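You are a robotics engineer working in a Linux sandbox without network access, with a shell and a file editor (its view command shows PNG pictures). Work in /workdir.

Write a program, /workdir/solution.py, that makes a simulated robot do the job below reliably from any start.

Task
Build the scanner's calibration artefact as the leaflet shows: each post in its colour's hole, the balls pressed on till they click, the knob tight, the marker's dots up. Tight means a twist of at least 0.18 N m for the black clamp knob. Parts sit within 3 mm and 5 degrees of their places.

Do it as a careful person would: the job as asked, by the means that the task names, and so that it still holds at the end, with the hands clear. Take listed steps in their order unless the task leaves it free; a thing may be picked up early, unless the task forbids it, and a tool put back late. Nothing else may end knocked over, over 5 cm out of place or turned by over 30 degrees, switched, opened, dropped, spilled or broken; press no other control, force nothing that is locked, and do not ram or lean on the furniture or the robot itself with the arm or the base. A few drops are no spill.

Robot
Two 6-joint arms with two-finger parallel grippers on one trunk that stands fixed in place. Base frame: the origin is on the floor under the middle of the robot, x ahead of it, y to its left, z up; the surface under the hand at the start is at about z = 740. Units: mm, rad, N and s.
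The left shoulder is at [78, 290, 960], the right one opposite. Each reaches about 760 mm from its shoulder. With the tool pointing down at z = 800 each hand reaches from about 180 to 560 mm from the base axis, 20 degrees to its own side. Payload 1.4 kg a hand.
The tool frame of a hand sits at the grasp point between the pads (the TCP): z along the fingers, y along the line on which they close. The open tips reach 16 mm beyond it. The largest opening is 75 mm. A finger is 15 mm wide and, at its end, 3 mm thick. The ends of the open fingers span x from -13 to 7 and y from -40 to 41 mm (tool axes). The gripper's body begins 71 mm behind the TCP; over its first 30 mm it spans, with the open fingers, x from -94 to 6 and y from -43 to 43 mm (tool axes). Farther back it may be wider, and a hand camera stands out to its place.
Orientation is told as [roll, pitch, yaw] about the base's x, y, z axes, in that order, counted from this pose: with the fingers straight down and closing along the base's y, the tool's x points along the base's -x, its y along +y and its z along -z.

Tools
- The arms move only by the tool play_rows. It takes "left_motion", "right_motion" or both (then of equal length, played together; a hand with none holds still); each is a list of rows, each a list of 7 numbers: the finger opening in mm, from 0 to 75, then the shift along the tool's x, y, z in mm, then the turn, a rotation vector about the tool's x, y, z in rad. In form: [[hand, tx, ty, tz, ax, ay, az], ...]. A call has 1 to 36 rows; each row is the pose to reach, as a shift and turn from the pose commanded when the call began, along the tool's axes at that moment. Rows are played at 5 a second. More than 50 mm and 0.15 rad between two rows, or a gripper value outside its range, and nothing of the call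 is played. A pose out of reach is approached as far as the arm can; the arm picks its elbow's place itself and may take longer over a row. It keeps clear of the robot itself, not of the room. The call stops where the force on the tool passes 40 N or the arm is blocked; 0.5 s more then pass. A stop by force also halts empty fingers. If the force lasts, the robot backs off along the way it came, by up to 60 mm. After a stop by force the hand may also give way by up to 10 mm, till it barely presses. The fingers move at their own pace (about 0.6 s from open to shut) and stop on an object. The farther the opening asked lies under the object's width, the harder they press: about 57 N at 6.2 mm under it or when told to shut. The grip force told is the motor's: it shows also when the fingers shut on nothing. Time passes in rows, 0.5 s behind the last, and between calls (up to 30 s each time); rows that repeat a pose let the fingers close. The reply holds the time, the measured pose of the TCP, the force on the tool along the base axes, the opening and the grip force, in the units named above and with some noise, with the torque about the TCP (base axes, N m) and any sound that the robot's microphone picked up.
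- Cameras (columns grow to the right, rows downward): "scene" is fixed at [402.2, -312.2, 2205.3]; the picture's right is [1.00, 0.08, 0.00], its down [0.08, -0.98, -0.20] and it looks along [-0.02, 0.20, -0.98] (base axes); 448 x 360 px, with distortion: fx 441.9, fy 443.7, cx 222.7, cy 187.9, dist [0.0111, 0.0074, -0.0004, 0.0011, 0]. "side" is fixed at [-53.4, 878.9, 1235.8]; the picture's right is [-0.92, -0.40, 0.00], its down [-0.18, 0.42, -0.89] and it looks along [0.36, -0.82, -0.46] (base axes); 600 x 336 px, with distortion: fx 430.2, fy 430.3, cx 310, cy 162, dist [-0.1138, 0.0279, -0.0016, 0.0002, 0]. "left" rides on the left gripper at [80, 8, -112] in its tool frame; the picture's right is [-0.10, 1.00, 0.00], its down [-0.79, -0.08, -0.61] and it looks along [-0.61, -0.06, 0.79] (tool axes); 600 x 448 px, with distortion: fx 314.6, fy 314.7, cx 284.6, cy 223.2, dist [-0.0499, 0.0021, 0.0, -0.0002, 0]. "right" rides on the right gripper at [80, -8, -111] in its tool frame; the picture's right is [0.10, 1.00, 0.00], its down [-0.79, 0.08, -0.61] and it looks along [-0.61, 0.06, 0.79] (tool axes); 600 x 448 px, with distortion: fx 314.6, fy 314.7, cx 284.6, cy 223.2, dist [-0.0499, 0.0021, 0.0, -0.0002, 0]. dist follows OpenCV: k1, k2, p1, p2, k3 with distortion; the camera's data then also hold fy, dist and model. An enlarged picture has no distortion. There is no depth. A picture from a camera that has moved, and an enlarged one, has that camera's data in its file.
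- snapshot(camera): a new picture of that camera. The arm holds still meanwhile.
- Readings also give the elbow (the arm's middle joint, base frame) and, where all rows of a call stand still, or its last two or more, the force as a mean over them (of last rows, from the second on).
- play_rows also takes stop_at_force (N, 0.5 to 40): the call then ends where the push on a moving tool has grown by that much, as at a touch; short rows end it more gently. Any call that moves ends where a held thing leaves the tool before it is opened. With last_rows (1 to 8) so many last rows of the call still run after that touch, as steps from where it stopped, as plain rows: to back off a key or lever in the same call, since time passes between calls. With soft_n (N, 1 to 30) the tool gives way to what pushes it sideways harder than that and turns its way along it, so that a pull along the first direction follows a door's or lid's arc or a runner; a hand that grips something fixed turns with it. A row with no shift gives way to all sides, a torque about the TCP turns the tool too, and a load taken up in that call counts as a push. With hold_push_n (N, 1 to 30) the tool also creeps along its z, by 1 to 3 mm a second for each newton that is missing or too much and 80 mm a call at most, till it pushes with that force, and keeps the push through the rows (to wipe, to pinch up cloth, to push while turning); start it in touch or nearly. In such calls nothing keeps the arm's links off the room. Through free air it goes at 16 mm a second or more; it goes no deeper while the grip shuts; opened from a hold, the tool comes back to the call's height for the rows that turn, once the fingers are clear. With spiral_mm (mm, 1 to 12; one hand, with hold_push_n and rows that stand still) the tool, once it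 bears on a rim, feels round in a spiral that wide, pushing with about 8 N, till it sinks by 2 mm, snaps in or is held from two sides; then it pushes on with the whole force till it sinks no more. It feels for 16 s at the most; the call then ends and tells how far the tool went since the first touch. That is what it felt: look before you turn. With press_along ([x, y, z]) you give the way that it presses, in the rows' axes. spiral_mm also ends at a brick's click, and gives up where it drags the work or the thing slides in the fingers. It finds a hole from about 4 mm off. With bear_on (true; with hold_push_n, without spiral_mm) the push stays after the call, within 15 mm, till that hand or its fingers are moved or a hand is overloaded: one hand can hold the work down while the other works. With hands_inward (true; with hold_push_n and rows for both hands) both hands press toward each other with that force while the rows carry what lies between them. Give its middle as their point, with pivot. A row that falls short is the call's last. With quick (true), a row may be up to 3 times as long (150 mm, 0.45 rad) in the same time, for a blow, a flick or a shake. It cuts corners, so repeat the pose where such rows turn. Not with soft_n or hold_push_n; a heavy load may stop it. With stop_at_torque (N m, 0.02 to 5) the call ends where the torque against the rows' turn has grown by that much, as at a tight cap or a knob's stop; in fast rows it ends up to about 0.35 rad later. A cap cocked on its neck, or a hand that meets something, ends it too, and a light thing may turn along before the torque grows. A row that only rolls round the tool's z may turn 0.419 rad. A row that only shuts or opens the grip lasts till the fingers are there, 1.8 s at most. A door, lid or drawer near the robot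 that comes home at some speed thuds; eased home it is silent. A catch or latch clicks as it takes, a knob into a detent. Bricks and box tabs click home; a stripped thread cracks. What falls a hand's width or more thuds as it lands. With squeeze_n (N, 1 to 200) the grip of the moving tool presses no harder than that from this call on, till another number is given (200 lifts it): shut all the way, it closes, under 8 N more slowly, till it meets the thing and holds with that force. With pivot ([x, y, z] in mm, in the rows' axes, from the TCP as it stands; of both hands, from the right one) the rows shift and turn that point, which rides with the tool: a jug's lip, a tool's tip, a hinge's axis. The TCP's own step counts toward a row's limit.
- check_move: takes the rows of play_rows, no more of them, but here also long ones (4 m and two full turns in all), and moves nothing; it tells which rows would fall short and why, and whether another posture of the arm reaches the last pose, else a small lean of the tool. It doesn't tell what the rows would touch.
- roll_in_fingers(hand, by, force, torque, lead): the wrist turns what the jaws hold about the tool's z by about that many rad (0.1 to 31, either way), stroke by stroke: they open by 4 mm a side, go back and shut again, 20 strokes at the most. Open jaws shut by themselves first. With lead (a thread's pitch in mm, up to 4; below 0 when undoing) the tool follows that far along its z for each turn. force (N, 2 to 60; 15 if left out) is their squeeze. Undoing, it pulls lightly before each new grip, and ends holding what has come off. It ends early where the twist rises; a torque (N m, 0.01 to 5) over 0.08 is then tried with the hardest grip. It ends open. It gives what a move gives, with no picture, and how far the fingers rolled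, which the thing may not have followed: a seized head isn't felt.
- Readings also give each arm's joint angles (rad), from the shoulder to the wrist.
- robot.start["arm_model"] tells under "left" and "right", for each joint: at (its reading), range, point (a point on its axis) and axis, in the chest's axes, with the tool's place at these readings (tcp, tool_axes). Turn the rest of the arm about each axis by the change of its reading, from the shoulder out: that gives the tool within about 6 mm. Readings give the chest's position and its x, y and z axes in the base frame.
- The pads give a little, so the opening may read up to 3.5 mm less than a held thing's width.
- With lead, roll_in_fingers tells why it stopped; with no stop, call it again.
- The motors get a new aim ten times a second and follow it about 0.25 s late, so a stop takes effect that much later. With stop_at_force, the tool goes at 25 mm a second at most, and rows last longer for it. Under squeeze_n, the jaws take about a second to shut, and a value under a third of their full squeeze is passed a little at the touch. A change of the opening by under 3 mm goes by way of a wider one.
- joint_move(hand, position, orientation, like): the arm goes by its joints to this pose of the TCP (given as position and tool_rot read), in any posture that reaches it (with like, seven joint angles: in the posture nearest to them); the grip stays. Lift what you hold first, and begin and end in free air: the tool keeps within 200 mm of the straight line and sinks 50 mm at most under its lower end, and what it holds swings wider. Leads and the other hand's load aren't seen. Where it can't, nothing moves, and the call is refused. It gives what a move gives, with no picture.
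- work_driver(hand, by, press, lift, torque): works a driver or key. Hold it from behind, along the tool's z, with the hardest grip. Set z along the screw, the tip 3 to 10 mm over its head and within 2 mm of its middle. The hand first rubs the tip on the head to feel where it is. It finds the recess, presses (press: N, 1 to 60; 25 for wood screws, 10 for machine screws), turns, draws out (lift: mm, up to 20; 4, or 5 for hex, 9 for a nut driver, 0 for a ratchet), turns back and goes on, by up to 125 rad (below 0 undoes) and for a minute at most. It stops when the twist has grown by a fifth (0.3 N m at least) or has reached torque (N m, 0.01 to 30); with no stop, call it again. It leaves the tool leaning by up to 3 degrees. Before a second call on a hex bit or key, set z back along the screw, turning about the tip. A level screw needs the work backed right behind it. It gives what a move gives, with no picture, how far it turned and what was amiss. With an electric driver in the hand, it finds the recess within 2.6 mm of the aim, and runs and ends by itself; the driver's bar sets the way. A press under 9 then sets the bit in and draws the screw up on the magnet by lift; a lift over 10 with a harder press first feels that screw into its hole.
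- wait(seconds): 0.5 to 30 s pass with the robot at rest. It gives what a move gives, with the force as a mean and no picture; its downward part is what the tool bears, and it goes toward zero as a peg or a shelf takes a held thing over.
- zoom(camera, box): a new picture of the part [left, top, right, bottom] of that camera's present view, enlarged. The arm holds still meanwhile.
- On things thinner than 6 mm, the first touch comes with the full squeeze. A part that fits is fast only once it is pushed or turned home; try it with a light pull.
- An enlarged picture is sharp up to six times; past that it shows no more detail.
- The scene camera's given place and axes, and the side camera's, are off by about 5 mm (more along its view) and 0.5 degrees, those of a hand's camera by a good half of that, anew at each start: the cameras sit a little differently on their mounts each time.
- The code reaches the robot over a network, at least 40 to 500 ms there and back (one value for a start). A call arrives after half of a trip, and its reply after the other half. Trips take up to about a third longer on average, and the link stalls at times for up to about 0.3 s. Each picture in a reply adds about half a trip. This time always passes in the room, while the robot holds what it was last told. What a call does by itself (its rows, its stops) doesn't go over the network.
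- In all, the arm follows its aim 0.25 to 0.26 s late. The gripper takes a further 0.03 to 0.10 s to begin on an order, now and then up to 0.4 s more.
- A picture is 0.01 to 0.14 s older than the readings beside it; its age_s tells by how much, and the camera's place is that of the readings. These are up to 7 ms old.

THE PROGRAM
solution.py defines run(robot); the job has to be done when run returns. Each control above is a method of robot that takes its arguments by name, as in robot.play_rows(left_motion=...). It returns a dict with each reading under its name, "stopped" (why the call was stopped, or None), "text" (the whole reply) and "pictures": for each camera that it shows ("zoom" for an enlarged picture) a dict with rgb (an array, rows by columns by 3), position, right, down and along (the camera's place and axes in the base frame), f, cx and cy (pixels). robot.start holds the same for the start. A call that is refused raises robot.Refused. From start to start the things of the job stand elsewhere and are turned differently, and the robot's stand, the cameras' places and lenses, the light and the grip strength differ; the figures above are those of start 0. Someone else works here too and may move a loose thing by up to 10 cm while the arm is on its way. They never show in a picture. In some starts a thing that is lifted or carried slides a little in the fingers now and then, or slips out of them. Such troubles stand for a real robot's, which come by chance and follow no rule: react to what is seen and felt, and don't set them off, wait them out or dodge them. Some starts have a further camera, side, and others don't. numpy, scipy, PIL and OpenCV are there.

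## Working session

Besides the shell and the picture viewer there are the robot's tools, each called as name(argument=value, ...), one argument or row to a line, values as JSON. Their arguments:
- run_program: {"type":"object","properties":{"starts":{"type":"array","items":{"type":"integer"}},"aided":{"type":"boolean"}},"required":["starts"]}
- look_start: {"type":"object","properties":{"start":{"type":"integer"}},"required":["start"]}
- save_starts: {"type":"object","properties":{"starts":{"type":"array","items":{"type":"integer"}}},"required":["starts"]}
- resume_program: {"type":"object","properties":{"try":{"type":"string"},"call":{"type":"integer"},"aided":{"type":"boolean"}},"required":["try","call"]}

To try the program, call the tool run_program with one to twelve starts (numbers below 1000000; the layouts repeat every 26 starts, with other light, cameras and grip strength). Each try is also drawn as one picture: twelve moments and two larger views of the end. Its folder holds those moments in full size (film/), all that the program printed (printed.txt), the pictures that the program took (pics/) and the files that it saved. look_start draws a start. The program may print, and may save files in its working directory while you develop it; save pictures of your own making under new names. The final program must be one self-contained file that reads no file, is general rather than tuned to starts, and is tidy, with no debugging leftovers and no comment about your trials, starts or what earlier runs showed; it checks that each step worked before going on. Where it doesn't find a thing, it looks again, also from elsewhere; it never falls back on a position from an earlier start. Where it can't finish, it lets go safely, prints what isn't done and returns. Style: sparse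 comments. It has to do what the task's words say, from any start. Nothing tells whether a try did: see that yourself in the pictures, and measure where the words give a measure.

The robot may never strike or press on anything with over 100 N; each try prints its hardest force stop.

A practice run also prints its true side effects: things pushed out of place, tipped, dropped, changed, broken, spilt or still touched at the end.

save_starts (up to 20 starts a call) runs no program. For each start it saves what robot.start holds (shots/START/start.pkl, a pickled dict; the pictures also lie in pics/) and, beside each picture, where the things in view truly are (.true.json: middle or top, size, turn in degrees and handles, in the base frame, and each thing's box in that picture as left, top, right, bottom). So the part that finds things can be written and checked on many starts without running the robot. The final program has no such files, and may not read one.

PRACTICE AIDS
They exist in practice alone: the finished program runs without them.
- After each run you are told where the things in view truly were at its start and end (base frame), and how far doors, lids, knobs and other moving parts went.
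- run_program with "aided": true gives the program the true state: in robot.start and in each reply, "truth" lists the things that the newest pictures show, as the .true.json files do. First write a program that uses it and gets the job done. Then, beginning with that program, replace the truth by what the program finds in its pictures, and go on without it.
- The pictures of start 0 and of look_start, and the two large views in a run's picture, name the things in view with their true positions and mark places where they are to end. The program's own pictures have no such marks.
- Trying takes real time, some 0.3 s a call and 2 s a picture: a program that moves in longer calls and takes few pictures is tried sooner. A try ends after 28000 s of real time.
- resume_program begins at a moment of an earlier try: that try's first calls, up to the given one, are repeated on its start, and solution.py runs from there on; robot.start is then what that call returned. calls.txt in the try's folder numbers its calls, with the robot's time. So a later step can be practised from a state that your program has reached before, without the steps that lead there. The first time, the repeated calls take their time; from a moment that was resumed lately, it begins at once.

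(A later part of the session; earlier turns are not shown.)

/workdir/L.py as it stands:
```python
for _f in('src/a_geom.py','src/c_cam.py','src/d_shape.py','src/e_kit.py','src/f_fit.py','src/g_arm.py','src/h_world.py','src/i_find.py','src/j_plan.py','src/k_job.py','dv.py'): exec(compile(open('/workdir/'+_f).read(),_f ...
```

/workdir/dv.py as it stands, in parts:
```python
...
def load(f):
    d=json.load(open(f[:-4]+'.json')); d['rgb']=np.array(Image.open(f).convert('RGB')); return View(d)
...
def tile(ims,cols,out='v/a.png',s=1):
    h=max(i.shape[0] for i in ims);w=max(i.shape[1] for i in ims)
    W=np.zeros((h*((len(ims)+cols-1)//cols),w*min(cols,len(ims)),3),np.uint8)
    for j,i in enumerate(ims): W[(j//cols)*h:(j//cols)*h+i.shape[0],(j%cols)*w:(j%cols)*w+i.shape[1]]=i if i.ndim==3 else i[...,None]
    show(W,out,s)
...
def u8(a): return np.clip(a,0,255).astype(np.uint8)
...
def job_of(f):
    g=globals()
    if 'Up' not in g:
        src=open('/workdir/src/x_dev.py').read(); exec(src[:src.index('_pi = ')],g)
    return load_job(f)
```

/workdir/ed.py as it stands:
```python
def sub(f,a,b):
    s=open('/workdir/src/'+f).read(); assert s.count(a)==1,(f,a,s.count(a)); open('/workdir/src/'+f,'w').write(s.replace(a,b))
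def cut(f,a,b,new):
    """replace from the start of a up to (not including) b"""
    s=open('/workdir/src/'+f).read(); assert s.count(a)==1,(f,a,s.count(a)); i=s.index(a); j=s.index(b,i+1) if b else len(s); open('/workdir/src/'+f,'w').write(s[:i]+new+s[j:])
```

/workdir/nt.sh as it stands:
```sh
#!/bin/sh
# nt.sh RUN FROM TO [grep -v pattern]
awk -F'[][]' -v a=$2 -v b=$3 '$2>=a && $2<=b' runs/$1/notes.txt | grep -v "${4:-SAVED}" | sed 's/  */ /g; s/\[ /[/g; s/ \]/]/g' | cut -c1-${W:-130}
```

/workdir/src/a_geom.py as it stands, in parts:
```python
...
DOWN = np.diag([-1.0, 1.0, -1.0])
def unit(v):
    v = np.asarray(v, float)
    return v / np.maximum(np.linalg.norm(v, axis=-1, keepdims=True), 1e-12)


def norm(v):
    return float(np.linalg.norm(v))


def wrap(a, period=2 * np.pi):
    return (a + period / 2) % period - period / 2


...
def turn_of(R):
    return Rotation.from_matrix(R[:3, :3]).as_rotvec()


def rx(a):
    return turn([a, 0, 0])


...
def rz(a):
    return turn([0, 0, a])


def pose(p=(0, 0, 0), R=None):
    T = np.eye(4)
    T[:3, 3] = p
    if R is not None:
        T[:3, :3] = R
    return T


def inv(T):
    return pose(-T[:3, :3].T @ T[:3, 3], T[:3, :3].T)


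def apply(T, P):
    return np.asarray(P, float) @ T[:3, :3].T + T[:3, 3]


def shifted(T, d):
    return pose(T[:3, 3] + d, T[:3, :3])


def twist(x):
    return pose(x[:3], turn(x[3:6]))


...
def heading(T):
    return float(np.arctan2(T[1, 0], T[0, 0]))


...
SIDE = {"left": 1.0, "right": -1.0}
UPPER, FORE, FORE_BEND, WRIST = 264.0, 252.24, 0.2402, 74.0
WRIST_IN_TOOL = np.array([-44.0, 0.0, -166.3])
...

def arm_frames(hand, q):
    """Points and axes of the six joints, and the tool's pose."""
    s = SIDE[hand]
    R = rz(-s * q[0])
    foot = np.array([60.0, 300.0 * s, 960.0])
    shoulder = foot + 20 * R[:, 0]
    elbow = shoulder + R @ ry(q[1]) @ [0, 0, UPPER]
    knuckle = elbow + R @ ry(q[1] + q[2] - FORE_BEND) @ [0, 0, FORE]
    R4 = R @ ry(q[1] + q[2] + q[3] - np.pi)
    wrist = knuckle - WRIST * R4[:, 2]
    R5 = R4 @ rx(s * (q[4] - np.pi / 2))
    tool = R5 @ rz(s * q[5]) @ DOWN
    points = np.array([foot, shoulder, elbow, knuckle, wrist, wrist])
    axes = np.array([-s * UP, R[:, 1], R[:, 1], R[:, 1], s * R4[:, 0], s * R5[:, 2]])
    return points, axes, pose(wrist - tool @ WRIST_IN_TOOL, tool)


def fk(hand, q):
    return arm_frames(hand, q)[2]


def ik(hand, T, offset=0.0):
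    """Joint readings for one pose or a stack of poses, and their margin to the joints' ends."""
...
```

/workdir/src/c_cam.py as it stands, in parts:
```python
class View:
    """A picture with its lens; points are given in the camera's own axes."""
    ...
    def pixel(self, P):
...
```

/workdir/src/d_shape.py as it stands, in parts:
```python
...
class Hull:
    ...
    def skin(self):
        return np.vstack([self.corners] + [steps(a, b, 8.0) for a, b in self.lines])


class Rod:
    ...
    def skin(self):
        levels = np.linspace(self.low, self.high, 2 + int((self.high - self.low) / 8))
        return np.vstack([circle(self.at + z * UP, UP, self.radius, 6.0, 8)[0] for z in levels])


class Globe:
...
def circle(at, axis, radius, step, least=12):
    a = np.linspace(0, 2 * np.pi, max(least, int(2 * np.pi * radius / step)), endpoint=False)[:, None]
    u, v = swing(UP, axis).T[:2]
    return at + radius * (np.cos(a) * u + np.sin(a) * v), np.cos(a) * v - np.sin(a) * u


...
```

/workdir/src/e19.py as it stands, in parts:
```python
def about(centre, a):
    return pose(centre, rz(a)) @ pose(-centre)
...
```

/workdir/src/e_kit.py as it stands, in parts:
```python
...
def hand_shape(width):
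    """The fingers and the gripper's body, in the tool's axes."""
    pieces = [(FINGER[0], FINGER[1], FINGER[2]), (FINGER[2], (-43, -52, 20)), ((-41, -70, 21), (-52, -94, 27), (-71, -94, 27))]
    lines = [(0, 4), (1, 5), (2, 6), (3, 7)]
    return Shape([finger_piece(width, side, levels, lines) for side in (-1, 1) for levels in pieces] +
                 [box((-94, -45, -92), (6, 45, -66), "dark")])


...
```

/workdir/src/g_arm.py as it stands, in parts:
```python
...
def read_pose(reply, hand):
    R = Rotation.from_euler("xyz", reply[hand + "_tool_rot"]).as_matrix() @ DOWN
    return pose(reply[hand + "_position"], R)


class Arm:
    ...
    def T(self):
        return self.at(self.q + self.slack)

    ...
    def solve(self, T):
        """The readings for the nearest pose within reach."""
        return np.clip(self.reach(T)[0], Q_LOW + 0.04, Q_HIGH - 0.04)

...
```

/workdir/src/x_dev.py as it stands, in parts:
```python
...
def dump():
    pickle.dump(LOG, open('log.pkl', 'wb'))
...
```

View /workdir/v/a.png

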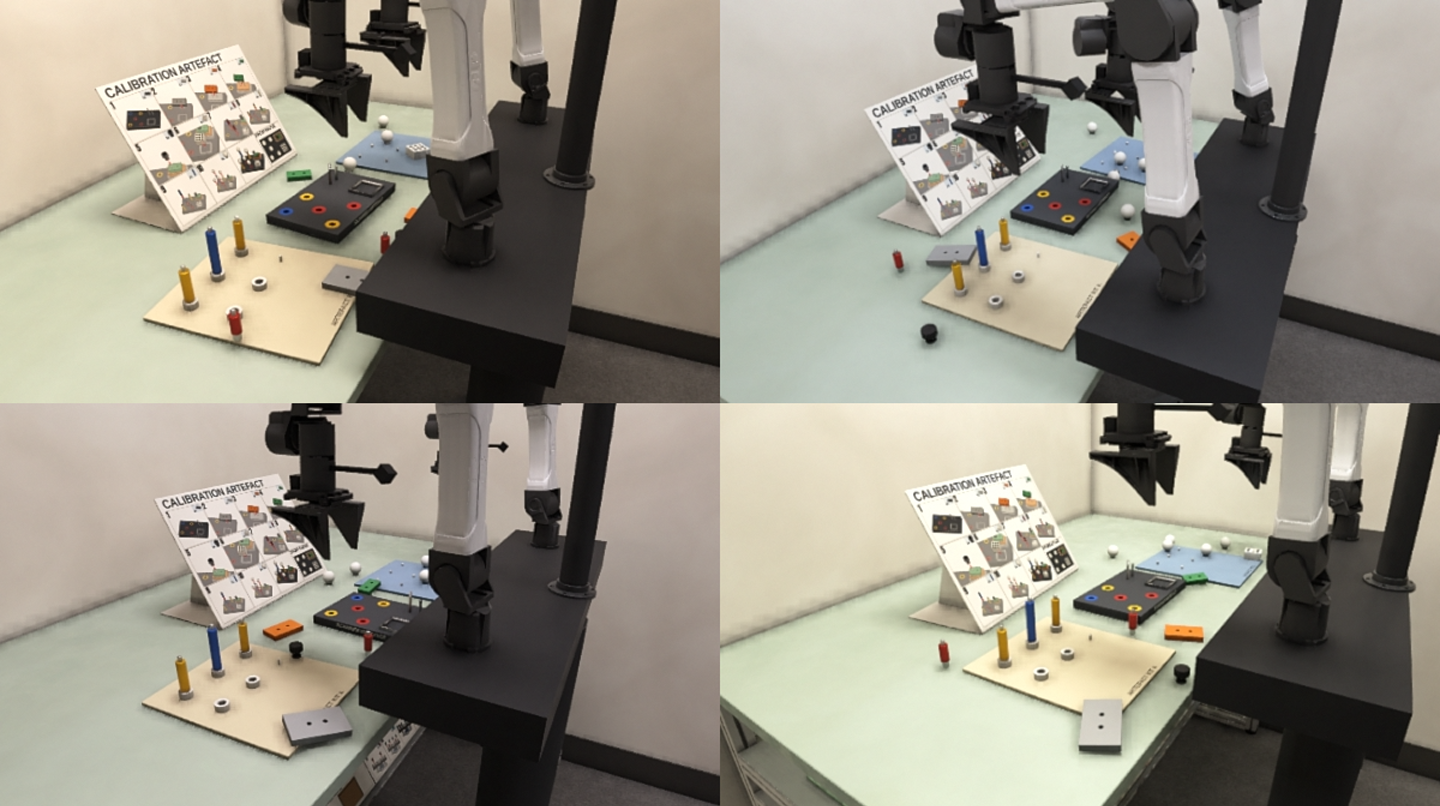

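View /workdir/v/b.png

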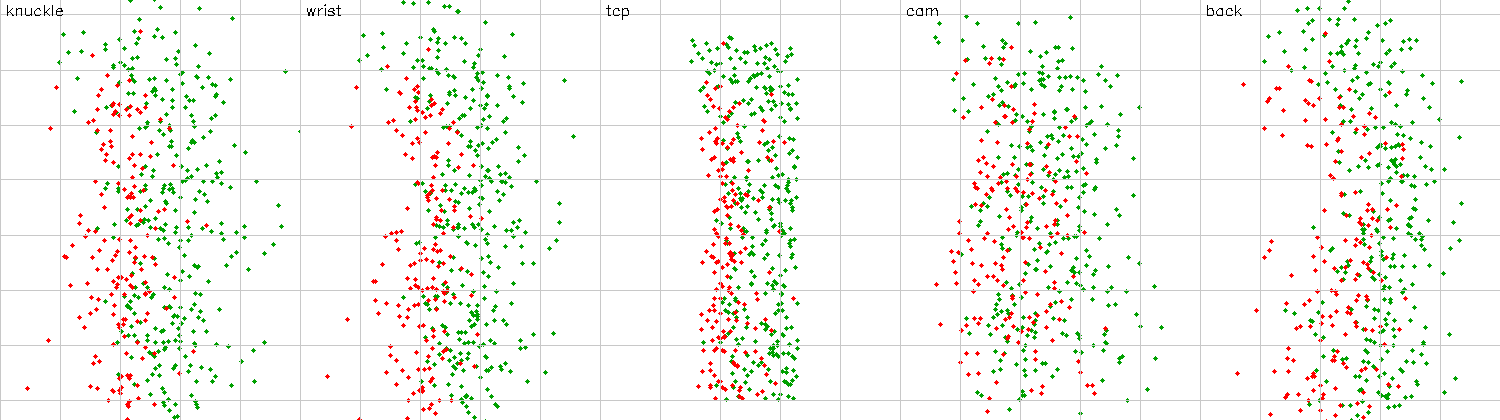

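```bash
cd /workdir && cat > t20.py <<'E'
exec(open('L.py').read())
rows=pickle.load(open('body_rows.pkl','rb'))
D=pickle.load(open('runs/025_start10/body.pkl','rb'))
B=np.array([fk('left',r[2]) for r in rows if r[0]])
F=np.array([fk('left',q) for p,t in D if 'short' not in t for q in p[-3:]])
def dist(T,x):
    hi=x[:3]; S=x[3:].reshape(-1,4)
    P=np.einsum('nij,kj->nki',T[:,:3,:3],S[:,:3])+T[:,None,:3,3]; P[...,1]=np.abs(P[...,1])
    d=P-hi; return (np.linalg.norm(np.maximum(d,0),axis=-1)+np.minimum(d.max(-1),0)-S[:,3])
rng=np.random.default_rng(0)
best=None
for it in range(12):
    S=np.array([[-44,0,z,60] for z in (-10,-60,-110)]+[[0,0,0,30],[80,0,-112,20]],float)+rng.normal(0,12,(5,4))
    x0=np.r_[150,435,855,S.ravel()]
    f=lambda x:np.r_[dist(B,x).min(1),np.minimum(dist(F,x).min(1),0),0.01*(x-x0),x[0]-150]
    r=optimize.least_squares(f,x0,loss='soft_l1',f_scale=2)
    if best is None or r.cost<best.cost: best=r
x=best.x; print(best.cost,x[:3]); print(x[3:].reshape(-1,4)); d=dist(B,x); print(np.bincount(d.argmin(1)),np.percentile(d.min(1),[0,5,25,50,75,95,100]),np.percentile(dist(F,x).min(1),[0,1,5]))
ims=[]
for n in (0,3,7,11):
    st=pickle.load(open(f'shots/{n}/start.pkl','rb')); v=View(st['pictures']['side']); T=read_pose(st,'left')
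    im=cv2.resize(v.rgb,None,fx=4,fy=4,interpolation=cv2.INTER_CUBIC); im=u8(255*(im/255.)**.55)
    for u in v.pixel(apply(inv(v.T)@T,np.vstack([hand_shape(75).skin,Globe(20,(84,8,-117)).skin()]))): cv2.circle(im,tuple((u*4+1.5).astype(int)),1,(255,0,255),-1)
    c=(v.pixel(apply(inv(v.T)@T,[0,0,-90]))*4).astype(int); ims.append(im[max(c[1]-250,0):c[1]+300,c[0]-250:c[0]+330])
tile(ims,4,s=0.65)
E
python3 t20.py
```

```text
1513.6600947182676 [164.08 428.89 859.54]
[[  -4.     35.76   -0.59   17.14]
 [ -24.58  -23.5   -57.6    47.55]
 [ -63.38   27.79  -82.26   43.32]
 [  -1.3   -34.13    5.17   12.38]
 [  83.49    4.77 -121.45   15.36]]
[35 46 16 49 25] [-6.77 -4.01 -1.49  0.1   1.3  20.76 92.49] [-9.24 -0.5  10.33]
```

View /workdir/v/a.png

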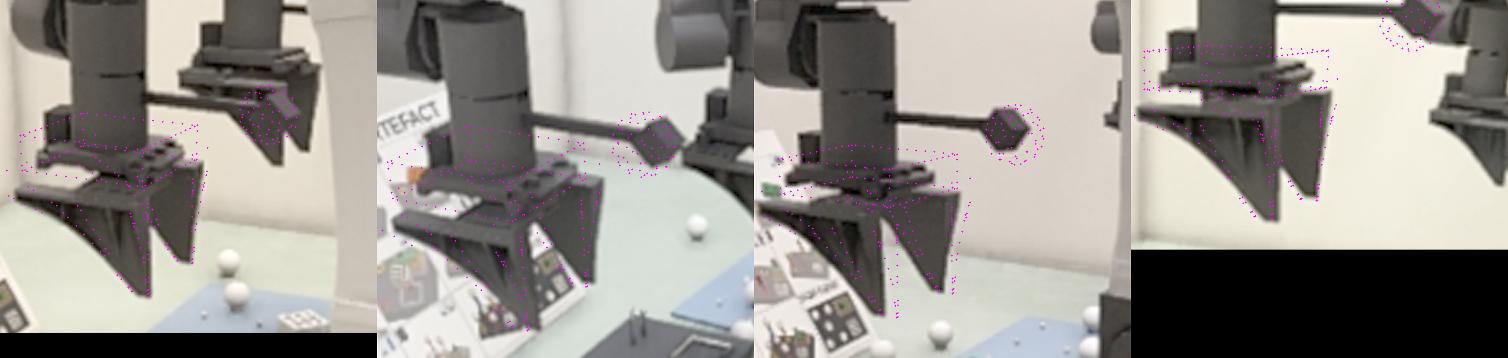

